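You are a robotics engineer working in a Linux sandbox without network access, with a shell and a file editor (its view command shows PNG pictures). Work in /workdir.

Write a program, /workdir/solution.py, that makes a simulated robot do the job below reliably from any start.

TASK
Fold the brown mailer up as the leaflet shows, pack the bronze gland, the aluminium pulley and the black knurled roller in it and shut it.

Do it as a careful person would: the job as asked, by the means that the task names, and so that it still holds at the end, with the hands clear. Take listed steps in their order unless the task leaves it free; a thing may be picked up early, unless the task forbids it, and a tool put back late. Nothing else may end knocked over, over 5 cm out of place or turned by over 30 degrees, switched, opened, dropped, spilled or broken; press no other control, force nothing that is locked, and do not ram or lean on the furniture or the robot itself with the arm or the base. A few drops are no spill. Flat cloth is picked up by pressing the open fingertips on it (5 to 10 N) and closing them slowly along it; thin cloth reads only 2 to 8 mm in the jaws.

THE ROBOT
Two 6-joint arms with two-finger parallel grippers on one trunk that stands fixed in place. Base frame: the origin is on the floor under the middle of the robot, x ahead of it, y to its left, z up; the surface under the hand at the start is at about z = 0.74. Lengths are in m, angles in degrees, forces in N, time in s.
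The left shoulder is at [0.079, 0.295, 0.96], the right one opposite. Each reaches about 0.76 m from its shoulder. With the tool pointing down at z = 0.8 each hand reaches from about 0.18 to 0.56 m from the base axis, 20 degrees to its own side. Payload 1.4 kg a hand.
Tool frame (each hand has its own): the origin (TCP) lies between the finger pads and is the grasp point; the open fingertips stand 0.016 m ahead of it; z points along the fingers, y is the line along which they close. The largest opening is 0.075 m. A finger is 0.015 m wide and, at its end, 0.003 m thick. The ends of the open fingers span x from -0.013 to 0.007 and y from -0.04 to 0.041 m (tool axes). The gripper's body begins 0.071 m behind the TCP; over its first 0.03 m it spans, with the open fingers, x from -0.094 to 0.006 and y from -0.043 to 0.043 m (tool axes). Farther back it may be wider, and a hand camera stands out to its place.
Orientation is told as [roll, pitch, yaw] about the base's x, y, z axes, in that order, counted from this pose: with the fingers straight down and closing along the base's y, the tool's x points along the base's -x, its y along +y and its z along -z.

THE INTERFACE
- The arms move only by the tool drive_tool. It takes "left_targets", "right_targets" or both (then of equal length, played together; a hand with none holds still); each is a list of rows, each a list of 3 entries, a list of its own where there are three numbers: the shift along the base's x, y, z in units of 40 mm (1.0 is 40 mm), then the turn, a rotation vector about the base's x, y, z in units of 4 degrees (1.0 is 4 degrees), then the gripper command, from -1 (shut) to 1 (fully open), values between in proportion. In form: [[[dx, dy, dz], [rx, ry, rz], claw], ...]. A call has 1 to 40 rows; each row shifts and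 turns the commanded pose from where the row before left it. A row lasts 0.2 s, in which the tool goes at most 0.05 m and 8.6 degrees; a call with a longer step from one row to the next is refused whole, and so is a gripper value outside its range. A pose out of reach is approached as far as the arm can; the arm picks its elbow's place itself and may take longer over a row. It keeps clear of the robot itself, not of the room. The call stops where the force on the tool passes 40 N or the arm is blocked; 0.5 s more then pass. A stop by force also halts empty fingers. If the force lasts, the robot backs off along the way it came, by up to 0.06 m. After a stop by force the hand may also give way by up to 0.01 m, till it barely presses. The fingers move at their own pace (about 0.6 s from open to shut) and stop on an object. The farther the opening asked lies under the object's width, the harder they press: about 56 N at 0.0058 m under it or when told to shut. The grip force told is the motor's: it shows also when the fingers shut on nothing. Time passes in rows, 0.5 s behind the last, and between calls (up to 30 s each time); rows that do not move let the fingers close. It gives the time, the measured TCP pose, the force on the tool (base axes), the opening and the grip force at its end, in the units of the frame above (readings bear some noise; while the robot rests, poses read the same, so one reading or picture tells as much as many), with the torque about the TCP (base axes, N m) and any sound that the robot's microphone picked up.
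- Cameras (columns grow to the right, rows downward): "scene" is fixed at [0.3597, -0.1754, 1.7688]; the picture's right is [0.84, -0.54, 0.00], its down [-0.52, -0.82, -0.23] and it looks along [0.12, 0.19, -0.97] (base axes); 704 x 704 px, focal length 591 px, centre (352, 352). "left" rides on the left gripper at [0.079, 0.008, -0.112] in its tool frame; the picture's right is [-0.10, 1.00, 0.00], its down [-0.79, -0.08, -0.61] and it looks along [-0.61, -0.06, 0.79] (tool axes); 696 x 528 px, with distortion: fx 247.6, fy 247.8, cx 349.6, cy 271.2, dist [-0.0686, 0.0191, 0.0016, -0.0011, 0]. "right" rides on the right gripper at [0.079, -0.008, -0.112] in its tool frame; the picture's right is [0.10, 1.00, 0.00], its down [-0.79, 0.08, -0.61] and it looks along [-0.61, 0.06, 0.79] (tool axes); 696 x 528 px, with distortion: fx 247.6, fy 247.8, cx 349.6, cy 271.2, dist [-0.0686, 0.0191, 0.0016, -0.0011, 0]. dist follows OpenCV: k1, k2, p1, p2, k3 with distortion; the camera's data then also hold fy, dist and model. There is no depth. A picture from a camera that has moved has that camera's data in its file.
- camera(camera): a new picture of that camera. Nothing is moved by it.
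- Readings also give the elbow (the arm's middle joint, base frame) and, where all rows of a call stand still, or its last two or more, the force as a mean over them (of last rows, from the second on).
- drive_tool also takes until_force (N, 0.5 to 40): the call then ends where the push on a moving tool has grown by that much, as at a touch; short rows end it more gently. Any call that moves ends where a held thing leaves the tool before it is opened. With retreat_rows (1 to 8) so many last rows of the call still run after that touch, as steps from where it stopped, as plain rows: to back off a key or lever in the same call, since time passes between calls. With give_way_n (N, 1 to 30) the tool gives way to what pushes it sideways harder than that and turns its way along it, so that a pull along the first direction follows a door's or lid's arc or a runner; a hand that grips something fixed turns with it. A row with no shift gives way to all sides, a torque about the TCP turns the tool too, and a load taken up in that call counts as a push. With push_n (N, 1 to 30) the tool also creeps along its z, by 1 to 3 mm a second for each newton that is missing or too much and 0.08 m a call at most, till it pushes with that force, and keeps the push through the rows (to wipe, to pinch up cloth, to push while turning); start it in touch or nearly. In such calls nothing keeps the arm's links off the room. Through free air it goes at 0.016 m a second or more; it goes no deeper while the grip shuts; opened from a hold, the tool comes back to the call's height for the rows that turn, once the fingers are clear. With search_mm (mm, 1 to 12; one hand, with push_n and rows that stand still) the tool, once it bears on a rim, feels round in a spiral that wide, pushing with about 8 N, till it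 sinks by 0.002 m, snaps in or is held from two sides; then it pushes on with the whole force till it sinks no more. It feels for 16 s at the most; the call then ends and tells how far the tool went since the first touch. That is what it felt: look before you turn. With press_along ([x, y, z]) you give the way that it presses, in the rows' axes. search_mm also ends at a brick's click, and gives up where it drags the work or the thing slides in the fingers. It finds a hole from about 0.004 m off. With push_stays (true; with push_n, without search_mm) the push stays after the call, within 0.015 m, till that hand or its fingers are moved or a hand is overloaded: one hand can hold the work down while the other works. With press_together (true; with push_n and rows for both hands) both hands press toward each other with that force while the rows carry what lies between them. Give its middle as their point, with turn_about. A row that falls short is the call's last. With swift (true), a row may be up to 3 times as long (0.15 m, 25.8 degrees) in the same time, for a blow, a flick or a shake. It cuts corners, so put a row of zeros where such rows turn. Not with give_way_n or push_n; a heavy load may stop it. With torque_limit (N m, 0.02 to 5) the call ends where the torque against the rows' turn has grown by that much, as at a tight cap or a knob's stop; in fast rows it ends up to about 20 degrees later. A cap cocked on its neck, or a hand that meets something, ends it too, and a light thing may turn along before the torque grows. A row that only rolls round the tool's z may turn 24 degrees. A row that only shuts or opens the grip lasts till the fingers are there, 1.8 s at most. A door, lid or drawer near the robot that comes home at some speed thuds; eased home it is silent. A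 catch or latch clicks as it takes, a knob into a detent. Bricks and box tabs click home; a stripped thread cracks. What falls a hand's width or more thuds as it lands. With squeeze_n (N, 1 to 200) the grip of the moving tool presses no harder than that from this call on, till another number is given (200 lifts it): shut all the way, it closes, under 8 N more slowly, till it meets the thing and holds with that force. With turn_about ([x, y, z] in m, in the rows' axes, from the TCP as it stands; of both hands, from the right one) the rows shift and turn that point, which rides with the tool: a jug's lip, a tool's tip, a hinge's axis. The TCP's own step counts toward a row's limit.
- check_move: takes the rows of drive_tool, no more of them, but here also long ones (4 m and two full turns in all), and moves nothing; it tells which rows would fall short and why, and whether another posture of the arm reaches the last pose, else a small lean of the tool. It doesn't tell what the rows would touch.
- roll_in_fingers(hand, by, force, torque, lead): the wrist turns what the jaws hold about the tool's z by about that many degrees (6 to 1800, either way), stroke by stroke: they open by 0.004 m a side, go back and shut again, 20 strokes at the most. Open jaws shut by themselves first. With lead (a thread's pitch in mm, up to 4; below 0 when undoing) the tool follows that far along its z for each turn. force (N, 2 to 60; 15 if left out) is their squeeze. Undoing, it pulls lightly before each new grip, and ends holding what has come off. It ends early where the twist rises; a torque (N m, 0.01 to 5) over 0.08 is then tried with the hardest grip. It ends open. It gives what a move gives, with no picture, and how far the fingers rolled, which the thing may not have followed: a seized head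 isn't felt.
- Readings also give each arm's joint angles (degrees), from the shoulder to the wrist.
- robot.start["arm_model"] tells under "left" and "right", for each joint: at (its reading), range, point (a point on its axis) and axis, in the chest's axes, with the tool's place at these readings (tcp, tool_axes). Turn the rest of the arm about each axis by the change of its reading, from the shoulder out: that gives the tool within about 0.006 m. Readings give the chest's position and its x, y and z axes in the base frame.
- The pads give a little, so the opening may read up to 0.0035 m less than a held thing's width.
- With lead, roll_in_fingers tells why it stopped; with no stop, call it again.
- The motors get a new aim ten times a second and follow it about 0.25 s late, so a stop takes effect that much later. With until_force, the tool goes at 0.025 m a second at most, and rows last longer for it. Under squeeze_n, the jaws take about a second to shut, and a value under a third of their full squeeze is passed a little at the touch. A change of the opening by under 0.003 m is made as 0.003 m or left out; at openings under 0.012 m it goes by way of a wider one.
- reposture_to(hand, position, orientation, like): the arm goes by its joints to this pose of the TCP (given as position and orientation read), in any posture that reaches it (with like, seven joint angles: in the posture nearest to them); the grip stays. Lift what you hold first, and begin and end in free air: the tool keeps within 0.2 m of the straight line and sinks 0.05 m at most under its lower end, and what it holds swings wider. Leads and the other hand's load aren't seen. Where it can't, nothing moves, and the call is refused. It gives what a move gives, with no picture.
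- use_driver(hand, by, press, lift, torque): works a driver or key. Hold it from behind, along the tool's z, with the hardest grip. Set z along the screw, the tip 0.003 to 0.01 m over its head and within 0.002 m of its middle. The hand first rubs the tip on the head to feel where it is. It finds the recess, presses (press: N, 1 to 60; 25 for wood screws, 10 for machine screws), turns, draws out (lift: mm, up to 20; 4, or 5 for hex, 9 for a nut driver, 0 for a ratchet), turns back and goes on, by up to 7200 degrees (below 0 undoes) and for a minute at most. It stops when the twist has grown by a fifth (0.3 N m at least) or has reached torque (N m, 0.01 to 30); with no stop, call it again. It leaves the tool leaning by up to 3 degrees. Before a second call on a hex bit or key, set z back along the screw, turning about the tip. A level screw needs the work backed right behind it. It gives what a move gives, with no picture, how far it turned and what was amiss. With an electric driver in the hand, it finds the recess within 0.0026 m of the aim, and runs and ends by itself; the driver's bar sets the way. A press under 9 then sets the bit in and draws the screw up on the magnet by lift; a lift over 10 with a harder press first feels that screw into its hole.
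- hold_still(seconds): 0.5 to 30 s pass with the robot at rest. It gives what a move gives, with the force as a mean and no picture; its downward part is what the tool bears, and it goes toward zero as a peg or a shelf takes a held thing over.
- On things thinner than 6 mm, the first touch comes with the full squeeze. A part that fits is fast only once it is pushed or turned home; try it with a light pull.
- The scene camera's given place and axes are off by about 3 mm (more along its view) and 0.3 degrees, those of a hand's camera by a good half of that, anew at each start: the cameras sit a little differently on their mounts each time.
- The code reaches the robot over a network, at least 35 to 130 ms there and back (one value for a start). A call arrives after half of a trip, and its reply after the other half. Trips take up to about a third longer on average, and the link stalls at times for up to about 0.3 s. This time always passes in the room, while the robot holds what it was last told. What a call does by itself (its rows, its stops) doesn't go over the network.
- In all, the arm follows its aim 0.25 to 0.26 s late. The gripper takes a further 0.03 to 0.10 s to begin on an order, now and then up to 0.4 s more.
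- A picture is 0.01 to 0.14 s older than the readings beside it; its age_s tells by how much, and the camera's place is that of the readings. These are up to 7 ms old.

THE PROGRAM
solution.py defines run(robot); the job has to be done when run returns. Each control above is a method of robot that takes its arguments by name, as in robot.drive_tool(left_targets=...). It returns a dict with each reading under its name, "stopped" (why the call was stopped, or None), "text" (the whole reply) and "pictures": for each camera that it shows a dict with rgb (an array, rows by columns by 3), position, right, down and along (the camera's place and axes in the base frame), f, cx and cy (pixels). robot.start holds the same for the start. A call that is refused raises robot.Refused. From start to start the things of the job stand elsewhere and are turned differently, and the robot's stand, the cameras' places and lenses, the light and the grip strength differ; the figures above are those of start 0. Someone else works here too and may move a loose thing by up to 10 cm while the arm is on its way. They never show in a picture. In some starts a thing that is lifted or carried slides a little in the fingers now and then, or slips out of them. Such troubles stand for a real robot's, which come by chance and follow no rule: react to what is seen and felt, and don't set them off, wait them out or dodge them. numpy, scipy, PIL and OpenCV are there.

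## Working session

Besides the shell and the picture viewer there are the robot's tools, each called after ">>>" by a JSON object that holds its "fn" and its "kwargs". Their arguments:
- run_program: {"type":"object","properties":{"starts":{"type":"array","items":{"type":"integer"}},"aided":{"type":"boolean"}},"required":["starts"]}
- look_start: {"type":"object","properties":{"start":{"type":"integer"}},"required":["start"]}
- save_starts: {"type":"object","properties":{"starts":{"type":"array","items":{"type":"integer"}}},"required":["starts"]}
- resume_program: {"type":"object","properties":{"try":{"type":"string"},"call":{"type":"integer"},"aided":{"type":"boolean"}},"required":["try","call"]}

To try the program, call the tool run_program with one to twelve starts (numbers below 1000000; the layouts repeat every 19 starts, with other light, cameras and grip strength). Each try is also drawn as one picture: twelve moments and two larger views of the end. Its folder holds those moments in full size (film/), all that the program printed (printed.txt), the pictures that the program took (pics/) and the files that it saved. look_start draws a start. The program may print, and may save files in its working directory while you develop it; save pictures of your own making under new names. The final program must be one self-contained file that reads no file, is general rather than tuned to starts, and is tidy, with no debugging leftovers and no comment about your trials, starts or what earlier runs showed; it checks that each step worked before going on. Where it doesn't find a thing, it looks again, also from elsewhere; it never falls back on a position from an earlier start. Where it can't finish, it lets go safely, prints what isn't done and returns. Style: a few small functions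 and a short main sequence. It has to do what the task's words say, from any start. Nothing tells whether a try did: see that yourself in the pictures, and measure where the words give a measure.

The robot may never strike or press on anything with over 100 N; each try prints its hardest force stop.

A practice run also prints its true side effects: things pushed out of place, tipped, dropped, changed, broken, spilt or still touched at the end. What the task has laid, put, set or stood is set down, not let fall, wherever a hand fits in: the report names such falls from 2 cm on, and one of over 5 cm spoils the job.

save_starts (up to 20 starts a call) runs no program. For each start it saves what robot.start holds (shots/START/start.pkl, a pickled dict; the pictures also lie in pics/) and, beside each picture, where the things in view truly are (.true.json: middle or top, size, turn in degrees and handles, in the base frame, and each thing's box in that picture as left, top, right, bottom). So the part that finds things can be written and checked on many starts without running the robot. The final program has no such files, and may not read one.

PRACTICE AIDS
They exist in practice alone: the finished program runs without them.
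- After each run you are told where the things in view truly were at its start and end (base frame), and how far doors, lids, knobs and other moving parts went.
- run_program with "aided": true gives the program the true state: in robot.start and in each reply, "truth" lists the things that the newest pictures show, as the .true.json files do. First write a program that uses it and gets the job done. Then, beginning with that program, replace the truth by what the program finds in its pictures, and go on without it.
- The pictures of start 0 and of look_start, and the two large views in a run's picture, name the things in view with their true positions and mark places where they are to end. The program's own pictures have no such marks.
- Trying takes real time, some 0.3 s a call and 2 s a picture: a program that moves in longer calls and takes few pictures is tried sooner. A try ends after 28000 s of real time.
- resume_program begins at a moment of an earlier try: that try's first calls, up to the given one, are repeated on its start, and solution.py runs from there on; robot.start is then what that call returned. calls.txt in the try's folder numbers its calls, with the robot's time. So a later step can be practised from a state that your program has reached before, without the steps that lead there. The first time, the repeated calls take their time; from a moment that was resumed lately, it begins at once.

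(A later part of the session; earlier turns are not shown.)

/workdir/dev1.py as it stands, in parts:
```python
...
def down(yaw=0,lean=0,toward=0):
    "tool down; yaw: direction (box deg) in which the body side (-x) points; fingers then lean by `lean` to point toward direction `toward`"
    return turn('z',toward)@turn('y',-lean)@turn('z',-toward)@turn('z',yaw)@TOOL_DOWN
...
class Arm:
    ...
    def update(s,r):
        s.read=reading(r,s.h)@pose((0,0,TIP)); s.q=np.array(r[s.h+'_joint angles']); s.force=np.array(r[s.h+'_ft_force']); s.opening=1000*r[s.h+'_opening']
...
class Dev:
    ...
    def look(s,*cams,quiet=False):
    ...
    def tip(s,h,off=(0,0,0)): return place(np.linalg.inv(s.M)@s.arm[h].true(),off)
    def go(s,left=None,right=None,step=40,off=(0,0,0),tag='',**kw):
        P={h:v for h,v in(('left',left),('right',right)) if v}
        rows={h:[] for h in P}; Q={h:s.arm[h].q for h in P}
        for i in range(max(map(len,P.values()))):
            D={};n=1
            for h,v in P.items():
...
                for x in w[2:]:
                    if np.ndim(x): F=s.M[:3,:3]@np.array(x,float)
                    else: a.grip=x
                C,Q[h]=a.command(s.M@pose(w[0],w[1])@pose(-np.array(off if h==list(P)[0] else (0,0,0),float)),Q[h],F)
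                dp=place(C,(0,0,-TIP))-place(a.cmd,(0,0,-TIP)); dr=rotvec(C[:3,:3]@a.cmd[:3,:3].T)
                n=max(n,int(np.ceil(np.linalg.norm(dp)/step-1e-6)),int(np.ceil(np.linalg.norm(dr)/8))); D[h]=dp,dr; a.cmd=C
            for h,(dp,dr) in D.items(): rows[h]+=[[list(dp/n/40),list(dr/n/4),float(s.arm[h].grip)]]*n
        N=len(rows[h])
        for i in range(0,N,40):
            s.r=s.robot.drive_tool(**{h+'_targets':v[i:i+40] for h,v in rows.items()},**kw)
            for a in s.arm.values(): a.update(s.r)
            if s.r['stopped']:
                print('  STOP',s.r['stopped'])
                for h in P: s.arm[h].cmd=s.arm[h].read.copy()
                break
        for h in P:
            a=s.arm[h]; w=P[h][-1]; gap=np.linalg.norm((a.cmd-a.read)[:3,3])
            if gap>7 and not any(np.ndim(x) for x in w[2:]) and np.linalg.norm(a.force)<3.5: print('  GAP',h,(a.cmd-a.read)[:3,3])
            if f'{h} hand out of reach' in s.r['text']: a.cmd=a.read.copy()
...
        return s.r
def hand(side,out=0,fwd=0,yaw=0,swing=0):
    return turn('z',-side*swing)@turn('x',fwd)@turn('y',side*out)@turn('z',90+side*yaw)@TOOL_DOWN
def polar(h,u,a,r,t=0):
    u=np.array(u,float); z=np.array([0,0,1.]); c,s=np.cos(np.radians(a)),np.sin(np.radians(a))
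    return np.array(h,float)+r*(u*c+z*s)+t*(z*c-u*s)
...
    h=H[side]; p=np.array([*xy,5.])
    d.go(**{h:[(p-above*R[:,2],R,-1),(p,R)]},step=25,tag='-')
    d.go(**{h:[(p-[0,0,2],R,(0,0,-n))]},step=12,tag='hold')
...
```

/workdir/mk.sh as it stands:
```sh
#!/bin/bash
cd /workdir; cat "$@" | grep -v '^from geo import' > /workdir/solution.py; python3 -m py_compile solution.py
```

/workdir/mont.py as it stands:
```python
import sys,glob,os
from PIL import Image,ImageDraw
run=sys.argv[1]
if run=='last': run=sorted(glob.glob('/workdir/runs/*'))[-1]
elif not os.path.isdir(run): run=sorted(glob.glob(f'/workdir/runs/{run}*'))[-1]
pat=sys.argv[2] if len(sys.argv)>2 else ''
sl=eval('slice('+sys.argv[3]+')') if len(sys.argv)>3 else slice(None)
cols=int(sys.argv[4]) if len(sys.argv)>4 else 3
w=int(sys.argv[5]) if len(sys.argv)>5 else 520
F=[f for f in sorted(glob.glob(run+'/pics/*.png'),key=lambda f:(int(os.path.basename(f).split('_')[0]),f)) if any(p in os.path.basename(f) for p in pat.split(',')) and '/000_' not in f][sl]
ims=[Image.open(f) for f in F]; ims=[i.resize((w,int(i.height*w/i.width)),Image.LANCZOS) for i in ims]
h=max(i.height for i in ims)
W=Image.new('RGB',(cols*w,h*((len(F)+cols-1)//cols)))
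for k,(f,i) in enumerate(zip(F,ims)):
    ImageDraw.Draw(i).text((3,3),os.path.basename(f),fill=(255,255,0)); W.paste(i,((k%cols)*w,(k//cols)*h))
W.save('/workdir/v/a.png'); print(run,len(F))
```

>>> {"fn": "run_program", "kwargs": {"starts": [16], "aided": true}}

```text
start 16: the program ran to its end; ended at 77 s after 60 calls; force stops 0; side effects: parts mailer left inner is still touched; picture: runs/021_start16/film.png
truly, at the start (base frame, m): brown mailer middle [0.313, 0.054, 0.741], turned -97.0 degrees; bronze gland middle [0.54, 0.201, 0.748], turned 119.0 degrees; brown mailer inside top [0.317, 0.054, 0.743], turned -97.0 degrees; aluminium pulley middle [0.314, 0.379, 0.748], turned 23.0 degrees; black knurled roller middle [0.449, -0.222, 0.748], turned 167.0 degrees; brown mailer left wall top middle [0.334, 0.221, 0.741], turned to 0.0 degrees (shut 90.0, open 0.0); brown mailer left outer wall middle [0.329, 0.184, 0.741], turned to -0.0 degrees (shut 90.0, open 0.0); brown mailer left inner wall middle [0.338, 0.256, 0.741], turned to 0.0 degrees (shut 90.0, open 0.0); brown mailer left back ear middle [0.413, 0.161, 0.741], turned to 0.0 degrees (shut 90.0, open 0.0); brown mailer left front ear middle [0.243, 0.183, 0.741], turned to -0.0 degrees (shut 90.0, open 0.0); brown mailer right outer wall middle [0.297, -0.076, 0.741], turned to -0.0 degrees (shut 90.0, open 0.0); brown mailer right front ear middle [0.213, -0.053, 0.741], turned to -0.0 degrees (shut 90.0, open 0.0); brown mailer right wall top middle [0.292, -0.113, 0.741], turned to 0.0 degrees (shut 90.0, open 0.0); brown mailer front wall middle [0.227, 0.065, 0.741], turned to 0.0 degrees (shut 90.0, open 0.0); brown mailer right inner wall middle [0.288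, -0.148, 0.741], turned to 0.0 degrees (shut 90.0, open 0.0); brown mailer right back ear middle [0.383, -0.075, 0.741], turned to 0.0 degrees (shut 90.0, open 0.0)
truly, at the end (base frame, m): brown mailer middle [0.337, 0.013, 0.742], turned -89.0 degrees; bronze gland middle [0.54, 0.201, 0.748], turned 119.0 degrees; brown mailer inside top [0.341, 0.013, 0.743], turned -89.0 degrees; aluminium pulley middle [0.314, 0.379, 0.748], turned 23.0 degrees; black knurled roller middle [0.449, -0.222, 0.748], turned 167.0 degrees; brown mailer left inner wall middle [0.334, 0.217, 0.741], turned to 0.0 degrees (shut 90.0, open 0.0); brown mailer left wall top middle [0.334, 0.181, 0.741], turned to -0.0 degrees (shut 90.0, open 0.0); brown mailer left outer wall middle [0.335, 0.144, 0.742], turned to -0.0 degrees (shut 90.0, open 0.0); brown mailer left back ear middle [0.421, 0.133, 0.742], turned to 0.0 degrees (shut 90.0, open 0.0); brown mailer left front ear middle [0.25, 0.13, 0.742], turned to 0.0 degrees (shut 90.0, open 0.0); brown mailer left lid wing middle [0.508, 0.127, 0.742], turned to 0.0 degrees (shut 90.0, open 0.0); brown mailer back wall middle [0.424, 0.014, 0.742], turned to -0.0 degrees (shut 90.0, open 0.0); brown mailer front wall middle [0.251, 0.011, 0.742], turned to 0.0 degrees (shut 90.0, open 0.0); brown mailer lid middle [0.51, 0.016, 0.742], turned to 0.0 degrees (shut 90.0, open 0.0); brown mailer tuck flap middle [0.591, 0.017, 0.742], turned to -0.0 degrees (shut 90.0, open 0.0); brown mailer right back ear middle [0.425, -0.104, 0.742], turned to 0.0 degrees (shut 90.0, open 0.0)
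truly, parts that move: brown mailer left wall top turns from 90 (shut) to 0 (open) degrees: 0 at the start, -0.1 to 0 on the way, -0 at the end; brown mailer left outer wall turns from 90 (shut) to 0 (open) degrees: -0 at the start, -0 to -0 on the way, -0 at the end; brown mailer left inner wall turns from 90 (shut) to 0 (open) degrees: 0 at the start, 0 to 0.1 on the way, 0 at the end; brown mailer left back ear turns from 90 (shut) to 0 (open) degrees: 0 at the start, 0 to 0 on the way, 0 at the end; brown mailer left front ear turns from 90 (shut) to 0 (open) degrees: -0 at the start, -0 to -0 on the way, 0 at the end; brown mailer right outer wall turns from 90 (shut) to 0 (open) degrees: -0 at the start, -0 to -0 on the way, -0 at the end; brown mailer right front ear turns from 90 (shut) to 0 (open) degrees: -0 at the start, -0 to -0 on the way, -0 at the end; brown mailer right wall top turns from 90 (shut) to 0 (open) degrees: 0 at the start, 0 to 0 on the way, 0 at the end
  STOP stopped in row 13 (right hand): the arm was blocked; the commanded pose is now the measured one
hold r [-189.4   11.9    9.6] F[ 0.7  0.6 -0.1] o0 stopped in row 13 (right hand): the arm was blocked; the commanded pose is now the measured one
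-1 0 0:8.4,1.5(-2,-1) 1:11.0,2.1(-1,0)
  LOOK [10.  8.] -95.0 tilt 0 
-1 15 0:10.9,3.9(-2,1)
  LOOK [8. 5.] -93.0 tilt 0 
-1 30 0:18.0,9.5(1,1)
  LOOK [3. 3.] -92.0 tilt 0 
-1 48 0:14.4,12.0(-0,1)
  LOOK [2. 1.] -92.0 tilt 0 
-0.4 15 0:2.3,2.4(-4,-0) 1:2.4,2.6(-4,1) 2:2.6,2.7(-4,-0) 3:3.5,4.2(-4,-1) 4:4.1,4.9(-3,-2) 5:4.8,5.6(-5,-1) 6:5.7,7.0(-4,-0)
  LOOK [1. 1.] -92.0 tilt 0 
-0.4 30 0:9.7,4.9(-3,0) 1:9.8,5.0(-2,-0) 2:10.8,6.1(-3,-1)
  LOOK [6. 2.] -91.0 tilt 0 
-0.4 45 0:14.9,10.2(0,0)
  LOOK [5. 4.] -90.0 tilt 0 
-0.4 58 0:12.2,9.5(-0,-0)
  LOOK [4. 2.] -89.0 tilt 0
```

```bash
cd /workdir; python3 - <<'E'
s=open('dev1.py').read()
s=s.replace("""                print('  STOP',s.r['stopped'])
""","""                print('  STOP',s.r['stopped'])
                if 'until_force' not in kw: s.look('left','right','scene'); raise SystemExit
""")
open('dev1.py','w').write(s)
E
cat > e.py <<'E'
def run(robot):
    d=Dev(robot,10); RH=hand(1,22,0,90); ph=np.array([35,15,3.])
    hold(d,1,ph[:2],RH,above=70,n=24)
    R=hand(-1,0,5,90); X=-40; h=(X,-54,0); u=(0,-1,0); P=11
    d.go(left=[([X,-132,100],R,-1),([X,-132,12],R)],tag='-')
    d.go(left=[([X,-130,0],R,(0,0,-1.5)),([X,-121.5,0],R,(0,0,-1.5))],step=4,tag='-')
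    d.go(left=[([X,-121.5,0],R,(0,P,-1.5))],right=[(ph,RH,(0,-5,-24))],step=4); d.look('left')
    Rf=lambda a:hand(-1,np.interp(a,[15,80],[0,25]),np.interp(a,[0,106],[5,22]),90)
    C=lambda a:(polar(h,u,a,67),Rf(a),polar((0,0,0),u,a,-np.interp(a,[0,10,60],[P,P,4]),np.interp(a,[0,4],[0,3.5])))
    for a in (1,2,4,8,14,20,30,40,50,60):
        d.go(left=[C(a)],step=3,tag=f'a={a}'); d.look('left',quiet=True); print('   ',d.A['F'])
    d.go(left=[C(60)[:2],(polar(h,u,60,85),Rf(60)),([X,-135,70],Rf(60))],right=[(ph,RH,(0,0,-24))],step=5,tag='-'); d.look('left','right')
    robot.hold_still(seconds=10); d.look('left','right')
E
./mk.sh geo.py fit0.py cal.py dev1.py e.py
```

```text
(no output)
```

>>> {"fn": "run_program", "kwargs": {"starts": [10], "aided": true}}

```text
start 10: the program ran to its end; ended at 13 s after 8 calls; force stops 0; side effects: parts mailer is still touched; picture: runs/022_start10/film.png
truly, at the start (base frame, m): brown mailer middle [0.371, 0.037, 0.741], turned -101.0 degrees; bronze gland middle [0.336, 0.265, 0.748], turned -47.0 degrees; brown mailer inside top [0.375, 0.036, 0.743], turned -101.0 degrees; aluminium pulley middle [0.535, 0.243, 0.748], turned -148.0 degrees; black knurled roller middle [0.556, -0.235, 0.748], turned 101.0 degrees; brown mailer right outer wall middle [0.346, -0.092, 0.741], turned to -0.0 degrees (shut 90.0, open 0.0); brown mailer left front ear middle [0.31, 0.17, 0.741], turned to -0.0 degrees (shut 90.0, open 0.0); brown mailer right wall top middle [0.339, -0.128, 0.741], turned to 0.0 degrees (shut 90.0, open 0.0); brown mailer left outer wall middle [0.397, 0.166, 0.741], turned to -0.0 degrees (shut 90.0, open 0.0); brown mailer left wall top middle [0.404, 0.201, 0.741],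 turned to 0.0 degrees (shut 90.0, open 0.0); brown mailer right front ear middle [0.265, -0.064, 0.741], turned to -0.0 degrees (shut 90.0, open 0.0); brown mailer right inner wall middle [0.333, -0.163, 0.741], turned to 0.0 degrees (shut 90.0, open 0.0); brown mailer left inner wall middle [0.41, 0.236, 0.741], turned to 0.0 degrees (shut 90.0, open 0.0); brown mailer right back ear middle [0.433, -0.096, 0.741], turned to 0.0 degrees (shut 90.0, open 0.0); brown mailer left back ear middle [0.478, 0.137, 0.741], turned to 0.0 degrees (shut 90.0, open 0.0); brown mailer front wall middle [0.286, 0.053, 0.741], turned to 0.0 degrees (shut 90.0, open 0.0)
truly, at the end (base frame, m): brown mailer middle [0.372, 0.037, 0.741], turned -101.0 degrees; bronze gland middle [0.336, 0.265, 0.748], turned -47.0 degrees; brown mailer inside top [0.375, 0.036, 0.743], turned -101.0 degrees; aluminium pulley middle [0.535, 0.243, 0.748], turned -148.0 degrees; black knurled roller middle [0.556, -0.235, 0.748], turned 101.0 degrees; brown mailer front wall middle [0.286, 0.053, 0.742], turned to 0.0 degrees (shut 90.0, open 0.0); brown mailer back wall middle [0.457, 0.02, 0.741], turned to -0.0 degrees (shut 90.0, open 0.0); brown mailer right outer wall middle [0.346, -0.092, 0.742], turned to 0.0 degrees (shut 90.0, open 0.0); brown mailer left front ear middle [0.31, 0.17, 0.742], turned to 0.0 degrees (shut 90.0, open 0.0); brown mailer right back ear middle [0.433, -0.096, 0.742], turned to 0.0 degrees (shut 90.0, open 0.0); brown mailer right wall top middle [0.339, -0.128, 0.742], turned to -0.0 degrees (shut 90.0, open 0.0); brown mailer right front ear middle [0.265, -0.063, 0.742], turned to 0.0 degrees (shut 90.0, open 0.0); brown mailer right inner wall middle [0.333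, -0.163, 0.742], turned to -0.0 degrees (shut 90.0, open 0.0); brown mailer left outer wall middle [0.397, 0.166, 0.742], turned to 0.0 degrees (shut 90.0, open 0.0); brown mailer lid middle [0.541, 0.004, 0.741], turned to 0.0 degrees (shut 90.0, open 0.0); brown mailer right lid wing middle [0.519, -0.106, 0.742], turned to 0.0 degrees (shut 90.0, open 0.0)
truly, parts that move: brown mailer right outer wall turns from 90 (shut) to 0 (open) degrees: -0 at the start, -0 to -0 on the way, 0 at the end; brown mailer left front ear turns from 90 (shut) to 0 (open) degrees: -0 at the start, -0 to -0 on the way, 0 at the end; brown mailer right wall top turns from 90 (shut) to 0 (open) degrees: 0 at the start, 0 to 0 on the way, -0 at the end; brown mailer left outer wall turns from 90 (shut) to 0 (open) degrees: -0 at the start, -0 to -0 on the way, 0 at the end; brown mailer left wall top turns from 90 (shut) to 0 (open) degrees: 0 at the start, 0 to 0 on the way, 0 at the end; brown mailer right front ear turns from 90 (shut) to 0 (open) degrees: -0 at the start, -0 to -0 on the way, 0 at the end; brown mailer right inner wall turns from 90 (shut) to 0 (open) degrees: 0 at the start, 0 to 0 on the way, -0 at the end; brown mailer left inner wall turns from 90 (shut) to 0 (open) degrees: 0 at the start, 0 to 0 on the way, 0 at the end
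hold r [40.8 10.4  2. ] F[ 0.6  0.4 22.9] o0
  STOP stopped in row 4 (left hand): the arm was blocked (hand on something outside); the commanded pose is now the measured one
  LOOK [-0.  1.] -101.0 tilt 0
```

```bash
cd /workdir; cut -c1-260 runs/022*/calls.txt; cut -c1-200 runs/021*/calls.txt | head -4; python3 mont.py 022 "left,right" None 2 600
```

```text
1 3.4 s drive_tool
2 5.8 s drive_tool
3 9.7 s drive_tool
4 11.7 s drive_tool
5 12.9 s drive_tool
6 13.0 s camera
7 13.1 s camera
8 13.2 s camera
1 1.4 s drive_tool
2 5.0 s drive_tool
3 8.8 s drive_tool
4 12.1 s drive_tool
/workdir/runs/022_start10 2
```

View /workdir/v/a.png

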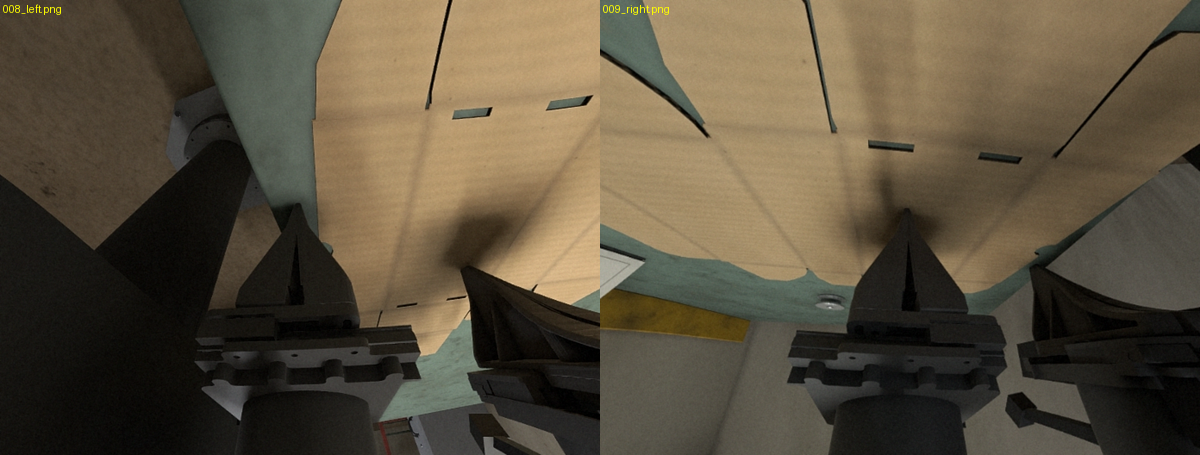

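```bash
cd /workdir; cat > e.py <<'E'
def run(robot):
    d=Dev(robot,16); a=d.arm['left']; p=np.array([-250,110,0.]); R=down(90)
    def raw(rows,other=None):
        kw=dict(left_targets=[[[x/40,0,z/40],[0,0,0],-1] for x,z in rows])
        if other: kw['right_targets']=[[[0,0,other/40],[0,0,0],-1]]*len(rows)
        r=d.r=robot.drive_tool(**kw); a.update(r); return (r['stopped'] or 'ok')[:17]+str(a.force.round())
    Z=(0,0)
    tests=[[[(0,-4)]*14],[[(0,-2)]*28],[[(0,-1)]*40],[[(0,-12)]*5],[[(0,-25)]*3],[[(0,-4)]*3]*5,[[(0,-20)]*2,[(4,0)]*8],[[(0,-20)]*2+[Z]*10],[[(0,-20),Z,Z,Z]*3],[[(0,-30)]*2,[(1,0)]*10,[(0,-30)]]]
    for t in tests:
        d.go(left=[(p+[0,0,40],R,-1),(p+[0,0,-2],R)],step=15,tag='-')
        print(t[0][0],len(t[0]),[raw(r) for r in t])
        while a.force[2]>2 or d.tip('left')[2]<10: raw([(0,20)])
        a.cmd=a.read.copy()
E
./mk.sh geo.py fit0.py cal.py dev1.py e.py
```

```text
(no output)
```

>>> {"fn": "run_program", "kwargs": {"starts": [16], "aided": true}}

```text
start 16: the program ran to its end; ended at 91 s after 67 calls; force stops 0; side effects: none; picture: runs/023_start16/film.png
truly, at the start (base frame, m): brown mailer middle [0.313, 0.054, 0.741], turned -97.0 degrees; bronze gland middle [0.54, 0.201, 0.748], turned 119.0 degrees; brown mailer inside top [0.317, 0.054, 0.743], turned -97.0 degrees; aluminium pulley middle [0.314, 0.379, 0.748], turned 23.0 degrees; black knurled roller middle [0.449, -0.222, 0.748], turned 167.0 degrees; brown mailer left wall top middle [0.334, 0.221, 0.741], turned to 0.0 degrees (shut 90.0, open 0.0); brown mailer left outer wall middle [0.329, 0.184, 0.741], turned to -0.0 degrees (shut 90.0, open 0.0); brown mailer left inner wall middle [0.338, 0.256, 0.741], turned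 to 0.0 degrees (shut 90.0, open 0.0); brown mailer left back ear middle [0.413, 0.161, 0.741], turned to 0.0 degrees (shut 90.0, open 0.0); brown mailer left front ear middle [0.243, 0.183, 0.741], turned to -0.0 degrees (shut 90.0, open 0.0); brown mailer right outer wall middle [0.297, -0.076, 0.741], turned to -0.0 degrees (shut 90.0, open 0.0); brown mailer right front ear middle [0.213, -0.053, 0.741], turned to -0.0 degrees (shut 90.0, open 0.0); brown mailer right wall top middle [0.292, -0.113, 0.741], turned to 0.0 degrees (shut 90.0, open 0.0); brown mailer front wall middle [0.227, 0.065, 0.741], turned to 0.0 degrees (shut 90.0, open 0.0); brown mailer right inner wall middle [0.288, -0.148, 0.741], turned to 0.0 degrees (shut 90.0, open 0.0); brown mailer right back ear middle [0.383, -0.075, 0.741], turned to 0.0 degrees (shut 90.0, open 0.0)
truly, at the end (base frame, m): brown mailer middle [0.313, 0.054, 0.741], turned -97.0 degrees; bronze gland middle [0.54, 0.201, 0.748], turned 119.0 degrees; brown mailer inside top [0.317, 0.054, 0.743], turned -97.0 degrees; aluminium pulley middle [0.314, 0.379, 0.748], turned 23.0 degrees; black knurled roller middle [0.449, -0.222, 0.748], turned 167.0 degrees; brown mailer left inner wall middle [0.338, 0.256, 0.741], turned to 0.0 degrees (shut 90.0, open 0.0); brown mailer left back ear middle [0.413, 0.161, 0.741], turned to 0.0 degrees (shut 90.0, open 0.0); brown mailer left wall top middle [0.334, 0.221, 0.741], turned to 0.0 degrees (shut 90.0, open 0.0); brown mailer left lid wing middle [0.498, 0.143, 0.741], turned to 0.0 degrees (shut 90.0, open 0.0); brown mailer left outer wall middle [0.329, 0.184, 0.741], turned to -0.0 degrees (shut 90.0, open 0.0); brown mailer right outer wall middle [0.297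, -0.076, 0.741], turned to -0.0 degrees (shut 90.0, open 0.0); brown mailer right front ear middle [0.213, -0.053, 0.741], turned to -0.0 degrees (shut 90.0, open 0.0); brown mailer right wall top middle [0.292, -0.113, 0.741], turned to 0.0 degrees (shut 90.0, open 0.0); brown mailer left front ear middle [0.243, 0.183, 0.741], turned to -0.0 degrees (shut 90.0, open 0.0); brown mailer front wall middle [0.227, 0.065, 0.741], turned to 0.0 degrees (shut 90.0, open 0.0); brown mailer back wall middle [0.4, 0.043, 0.741], turned to -0.0 degrees (shut 90.0, open 0.0)
truly, parts that move: brown mailer left wall top turns from 90 (shut) to 0 (open) degrees: 0 at the start, 0 to 0 on the way, 0 at the end; brown mailer left outer wall turns from 90 (shut) to 0 (open) degrees: -0 at the start, -0 to -0 on the way, -0 at the end; brown mailer left inner wall turns from 90 (shut) to 0 (open) degrees: 0 at the start, 0 to 0 on the way, 0 at the end; brown mailer left back ear turns from 90 (shut) to 0 (open) degrees: 0 at the start, 0 to 0 on the way, 0 at the end; brown mailer left front ear turns from 90 (shut) to 0 (open) degrees: -0 at the start, -0 to -0 on the way, -0 at the end; brown mailer right outer wall turns from 90 (shut) to 0 (open) degrees: -0 at the start, -0 to -0 on the way, -0 at the end; brown mailer right front ear turns from 90 (shut) to 0 (open) degrees: -0 at the start, -0 to -0 on the way, -0 at the end; brown mailer right wall top turns from 90 (shut) to 0 (open) degrees: 0 at the start, 0 to 0 on the way, 0 at the end
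(0, -4) 14 ['ok[-5.  0. 24.]']
  GAP left [-4.7  0.4 -6.9]
(0, -2) 28 ['ok[-3.  0. 23.]']
  GAP left [-4.1  0.4 -6.6]
(0, -1) 40 ['ok[-2. -0. 16.]']
  GAP left [-2.2 -0.3 -6.8]
(0, -12) 5 ['ok[-4. -1. 24.]']
  GAP left [-4.3 -0.6 -6.6]
(0, -25) 3 ['ok[-5. -0. 30.]']
  GAP left [-3.7  1.  -6.1]
(0, -4) 3 ['ok[-1.  0.  5.]', 'ok[-2.  1. 10.]', 'ok[-2. -1. 14.]', 'ok[-4.  0. 20.]', 'ok[-4.  0. 25.]']
(0, -20) 2 ['ok[-3.  1. 17.]', 'ok[-6.  0. 15.]']
  GAP left [-6.5 -0.1 -5.7]
(0, -20) 12 ['ok[-2.  0. 16.]']
(0, -20) 12 ['ok[-3. -0. 24.]']
  GAP left [-4.  -0.5 -5.8]
(0, -30) 2 ['ok[-3.  0. 23.]', 'ok[-4.  1. 24.]', 'ok[-6.  0. 33.]']
```

```bash
cd /workdir && ls && cat geo.py && cat dev1.py
```

```text
__pycache__
cal.py
dev0.py
dev1.py
e.py
fit0.py
geo.py
hand.py
mk.sh
mont.py
off.py
pics
rect.py
runs
shots
solution.py
start0
v
import cv2
import numpy as np
from scipy import ndimage
from scipy.spatial.transform import Rotation

# Lengths are in mm and angles in degrees. Mailer frame: origin on the table under the middle of
# its floor, X along its length, Y toward the lid, Z up.
TABLE_Z = 740.0
CARD = 3.0
TOOL_DOWN = np.diag([-1.0, 1.0, -1.0])
TIP = 16.0


def turn(axis, degrees):
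    axis = np.eye(3)["xyz".index(axis)] if isinstance(axis, str) else np.asarray(axis, float)
    return Rotation.from_rotvec(axis * degrees, degrees=True).as_matrix()


def pose(position=(0, 0, 0), axes=np.eye(3)):
    matrix = np.eye(4)
    matrix[:3, :3], matrix[:3, 3] = axes, position
    return matrix


def place(matrix, points):
    return np.asarray(points, float) @ matrix[:3, :3].T + matrix[:3, 3]


def about(point, axes):
    return pose(np.asarray(point, float) - axes @ np.asarray(point, float), axes)


def mirrored(half):
    return half + [(-x, y) for x, y in half[::-1]]


def die_cut():
    """Panels by name: (parent, point on the crease, axis of the crease, outline when flat)."""
    panels = {
        "floor": (None, None, None, mirrored([(98.3, -54), (98.3, 54)])),
        "front": ("floor", (0, -54), (-1, 0), mirrored([(95, -120), (95, -54)])),
        "back": ("floor", (0, 54), (1, 0), mirrored([(95, 54), (95, 120)])),
        "lid": ("back", (0, 120), (1, 0), mirrored([(87, 120), (87, 224.5)])),
        "flap": ("lid", (0, 224.5), (1, 0), mirrored([(82.5, 224.5), (82.5, 264), (80, 274), (73, 281), (63, 284)])),
    }
    ear = [(95, 57), (141, 57), (145, 61), (145, 102), (121, 116), (95, 118)]
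    sides = {
        "outer": ("floor", [(98.3, -55), (164.3, -55), (164.3, 55), (98.3, 55)]),
        "top": ("outer", [(164.3, -51), (171, -51), (171, 51), (164.3, 51)]),
        "inner": ("top", [(171, -51), (235.5, -48.3), (235.5, 48.3), (171, 51)]),
        "back ear": ("back", ear),
        "front ear": ("front", [(x, -y) for x, y in ear[::-1]]),
        "wing": ("lid", [(87, 122), (99, 124), (110, 129), (122, 138), (133, 151), (144, 167), (144, 198), (87, 218)]),
    }
    for side, sign in (("left", -1), ("right", 1)):
        for name, (parent, outline) in sides.items():
            parent = f"{side} {parent}" if parent in sides else parent
            corners = [(sign * x, y) for x, y in outline][::sign]
            panels[f"{side} {name}"] = (parent, (sign * outline[0][0], 0), (0, -sign), corners)
    return panels


PANELS = die_cut()


def panel_poses(folds):
    """Where each panel's flat coordinates lie in the mailer frame, for the given crease angles."""
    poses = {}
    for name, (parent, point, axis, _) in PANELS.items():
        if parent is None:
            poses[name] = pose((0, 0, CARD / 2))
        else:
            poses[name] = poses[parent] @ about((*point, 0), turn((*axis, 0), folds.get(name, 0.0)))
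    return poses


class View:
    """A picture with its lens and the camera's pose in the base frame."""

    def __init__(self, picture):
        self.rgb = picture["rgb"]
        self.focal = np.array([picture["f"], picture.get("fy", picture["f"])])
        self.centre = np.array([picture["cx"], picture["cy"]]) - 0.5
        self.dist = np.array(picture.get("dist", np.zeros(5)), float)
        axes = Rotation.from_matrix(np.array([picture[k] for k in ("right", "down", "along")]).T).as_matrix()
        self.pose = pose(1000 * np.array(picture["position"]), axes)

    def pixels(self, points):
        """Pixels of points given in the camera's own frame."""
        depth = np.maximum(points[..., 2], 1.0)
        x, y = (np.clip(points[..., i] / depth, -2, 2) for i in (0, 1))
        k1, k2, p1, p2, _ = self.dist
        r = x * x + y * y
        gain = 1 + k1 * r + k2 * r * r
        bent = x * gain + 2 * p1 * x * y + p2 * (r + 2 * x * x), y * gain + p1 * (r + 2 * y * y) + 2 * p2 * x * y
        return np.stack(bent, -1) * self.focal + self.centre

    def project(self, points):
        return self.pixels(place(np.linalg.inv(self.pose), points))


def joint_axes(model, angles):
    """Points on the axes of an arm's joints, their directions, and the tool's pose (base frame)."""
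    chain, points, axes = pose((0, 0, 960)), [], []
    for point, axis, at, angle in zip(model["point"], model["axis"], model["at"], angles):
        point = 1000 * np.array(point)
        points.append(place(chain, point))
        axes.append(chain[:3, :3] @ axis)
        chain = chain @ about(point, turn(axis, angle - at))
    return np.array(points), np.array(axes), chain @ pose(1000 * np.array(model["tcp"]), np.array(model["tool_axes"]).T)
np.set_printoptions(precision=1,suppress=True,linewidth=200)
JOINTS=[0,1,3,4,5,6]; KP=np.array([80,80,80,10,10,10.])
def down(yaw=0,lean=0,toward=0):
    "tool down; yaw: direction (box deg) in which the body side (-x) points; fingers then lean by `lean` to point toward direction `toward`"
    return turn('z',toward)@turn('y',-lean)@turn('z',-toward)@turn('z',yaw)@TOOL_DOWN
def rotvec(R): return Rotation.from_matrix(R).as_rotvec(degrees=True)
class Arm:
    def __init__(s,h,r,cal):
        s.h=h; s.model=r['arm_model'][h] if 'arm_model' in r else ARM[h]; s.cal=np.array(cal); s.update(r); s.cmd=s.read.copy(); s.grip=np.clip(r[h+'_opening']/0.0375-1,-1,1); s.grip=-1 if s.grip<-0.8 else s.grip
    def update(s,r):
        s.read=reading(r,s.h)@pose((0,0,TIP)); s.q=np.array(r[s.h+'_joint angles']); s.force=np.array(r[s.h+'_ft_force']); s.opening=1000*r[s.h+'_opening']
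    def jac(s,q):
        P,A,T=joint_axes(s.model,q); T=T@pose((0,0,TIP))
        return np.r_[np.cross(np.radians(A),T[:3,3]-P).T,A.T][:,JOINTS],T
    def ik(s,T,q):
        q=q.copy()
        for i in range(12):
            J,F=s.jac(q); e=np.r_[T[:3,3]-F[:3,3],rotvec(T[:3,:3]@F[:3,:3].T)]
            if np.abs(e).max()<0.2: break
            dq=np.linalg.solve(J.T@J+1e-3*np.eye(6),J.T@e); q[JOINTS]+=dq*min(1,25/np.abs(dq).max())
        return q
    def err(s,q): return s.jac(q)[0]@s.cal[:6]+np.r_[s.cal[6:9],0,0,0]
    def true(s):
        e=s.err(s.q); return pose(s.read[:3,3]+e[:3],turn(e[3:],1)@s.read[:3,:3])
    def command(s,T,q,F=None):
        q=s.ik(T,q); e=s.err(q); C=pose(T[:3,3]-e[:3],turn(e[3:],-1)@T[:3,:3])
        if F is not None and np.any(F):
            J,A=s.jac(q); dq=np.zeros(7); dq[JOINTS]=np.degrees(np.degrees(J[:3].T@F)/1000/KP); B=s.jac(q+dq)[1]
            C=pose(C[:3,3]+B[:3,3]-A[:3,3],B[:3,:3]@A[:3,:3].T@C[:3,:3])
        return C,q
SHORT={'front wall':'F','back wall':'B','lid':'Lid','tuck flap':'Fl'}
class Dev:
    def __init__(s,robot,start,M=None):
        s.robot=robot; s.r=robot.start; s.T={}; s.take(s.r)
        s.arm={h:Arm(h,s.r,CAL[start,h]) for h in('left','right')}
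        if 'brown mailer' not in s.T: s.look(quiet=True)
        s.frame()
    def take(s,r):
        t=r.get('truth') or []
        if isinstance(t,dict): t=t['things']
        for x in t: s.T[x['name']]=x
        return t
    def frame(s):
        m=s.T['brown mailer']; s.M=pose([*(1000*np.array(m['centre'][:2])),740],turn('z',m['yaw']))
    def look(s,*cams,quiet=False):
        seen={}
        for c in cams or ['scene']:
            s.pic=s.robot.camera(camera=c)
            for x in s.take(s.pic): seen[x['name']]=x
        m=s.T['brown mailer']; A={}
        for n,x in sorted(seen.items()):
            if 'now' in x and abs(x['now'])>0.9: w=n[13:]; A[SHORT.get(w,''.join(k[0] for k in w.split()))]=round(x['now'])
        if not quiet: print('  LOOK',place(np.linalg.inv(s.M),1000*np.array(m['centre']))[:2].round(),m['yaw'],'tilt',m['tilt'],' '.join(f'{k}={v}' for k,v in A.items()))
        s.A={SHORT.get(n[13:],''.join(k[0] for k in n[13:].split())):x['now'] for n,x in s.T.items() if 'now' in x}
    def seen(s,h):
        "tip by the hand camera, flat blank only"
        p=s.robot.camera(camera=h); s.take(p); a=s.arm[h]; tool=reading(s.r,h)
        x,n,m,e=fit_camera(View(p['pictures'][h]),s.M,tool,a.opening); R=tool[:3,:3]
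        x=x-np.r_[R@a.cal[9:12]+np.cross(np.radians(R@a.cal[12:]),R@[-79,0,128]),R@a.cal[12:]]; x-=a.err(a.q)
        print('  SEEN extra',x[:3]@s.M[:3,:3],x[3:]@s.M[:3,:3],n,m)
    def tip(s,h,off=(0,0,0)): return place(np.linalg.inv(s.M)@s.arm[h].true(),off)
    def go(s,left=None,right=None,step=40,off=(0,0,0),tag='',**kw):
        P={h:v for h,v in(('left',left),('right',right)) if v}
        rows={h:[] for h in P}; Q={h:s.arm[h].q for h in P}
        for i in range(max(map(len,P.values()))):
            D={};n=1
            for h,v in P.items():
                a=s.arm[h]; w=v[min(i,len(v)-1)]; F=None
                for x in w[2:]:
                    if np.ndim(x): F=s.M[:3,:3]@np.array(x,float)
                    else: a.grip=x
                C,Q[h]=a.command(s.M@pose(w[0],w[1])@pose(-np.array(off if h==list(P)[0] else (0,0,0),float)),Q[h],F)
                dp=place(C,(0,0,-TIP))-place(a.cmd,(0,0,-TIP)); dr=rotvec(C[:3,:3]@a.cmd[:3,:3].T)
                n=max(n,int(np.ceil(np.linalg.norm(dp)/step-1e-6)),int(np.ceil(np.linalg.norm(dr)/8))); D[h]=dp,dr; a.cmd=C
            for h,(dp,dr) in D.items(): rows[h]+=[[list(dp/n/40),list(dr/n/4),float(s.arm[h].grip)]]*n
        N=len(rows[h])
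        for i in range(0,N,40):
            s.r=s.robot.drive_tool(**{h+'_targets':v[i:i+40] for h,v in rows.items()},**kw)
            for a in s.arm.values(): a.update(s.r)
            if s.r['stopped']:
                print('  STOP',s.r['stopped'])
                if 'until_force' not in kw: s.look('left','right','scene'); raise SystemExit
                for h in P: s.arm[h].cmd=s.arm[h].read.copy()
                break
        for h in P:
            a=s.arm[h]; w=P[h][-1]; gap=np.linalg.norm((a.cmd-a.read)[:3,3])
            if gap>7 and not any(np.ndim(x) for x in w[2:]) and np.linalg.norm(a.force)<3.5: print('  GAP',h,(a.cmd-a.read)[:3,3])
            if f'{h} hand out of reach' in s.r['text']: a.cmd=a.read.copy()
        ex=[l for l in s.r['text'].split('\n') if not l.startswith(('left_','right_','chest','time','left joints','right joints','truth','stops so far'))]
        if tag!='-' or ex: print(tag,*[f"{h[0]} {s.tip(h,off)} F{s.arm[h].force@s.M[:3,:3]} o{s.arm[h].opening:.0f}" for h in P],*[e.split('as far as the arm can')[-1][:130] for e in ex])
        return s.r
def hand(side,out=0,fwd=0,yaw=0,swing=0):
    return turn('z',-side*swing)@turn('x',fwd)@turn('y',side*out)@turn('z',90+side*yaw)@TOOL_DOWN
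def polar(h,u,a,r,t=0):
    u=np.array(u,float); z=np.array([0,0,1.]); c,s=np.cos(np.radians(a)),np.sin(np.radians(a))
    return np.array(h,float)+r*(u*c+z*s)+t*(z*c-u*s)
H={-1:'left',1:'right'}
def hold(d,side,xy,R,n=22,above=110):
    h=H[side]; p=np.array([*xy,5.])
    d.go(**{h:[(p-above*R[:,2],R,-1),(p,R)]},step=25,tag='-')
    d.go(**{h:[(p-[0,0,2],R,(0,0,-n))]},step=12,tag='hold')
def away(d,side,dist=100):
    a=d.arm[H[side]]; T=np.linalg.inv(d.M)@a.true(); d.go(**{H[side]:[(T[:3,3],T[:3,:3]),(T[:3,3]-dist*T[:3,2],T[:3,:3])]},step=15,tag='-')
def slide(d,goal,pts=((-80,-15),(80,-15)),press=6,out=20):
    "goal (x,y,yaw) base"
    G=np.linalg.inv(d.M)@pose((*goal[:2],740),turn('z',goal[2])); R=[hand(s,out,0,90) for s in(-1,1)]
    A=[np.array([*p,0.]) for p in pts]; B=[place(G,p) for p in A]; up=lambda z:np.array([0,0,z])
    lag=[(b-a)/max(np.linalg.norm(b-a),1)*0.4*press for a,b in zip(A,B)]
    d.go(**{H[s]:[(A[i]-110*R[i][:,2],R[i],-1),(A[i]+up(12),R[i])] for i,s in enumerate((-1,1))},step=25,tag='-')
    d.go(**{H[s]:[(A[i]+up(2),R[i]),(A[i]+up(2),R[i],up(-press)),(A[i]+up(2),R[i],up(-press)+lag[i]),(B[i]+up(2),R[i],up(-press)+lag[i]),(B[i]+up(2),R[i],up(-press)),(B[i]+up(2),R[i]),(B[i]+up(15),R[i])] for i,s in enumerate((-1,1))},step=10,tag='slide')
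    d.go(**{H[s]:[(B[i]-110*R[i][:,2],R[i])] for i,s in enumerate((-1,1))},step=25,tag='-')
    d.look('left','right','scene'); d.frame(); print(d.T['brown mailer']['centre'])
```

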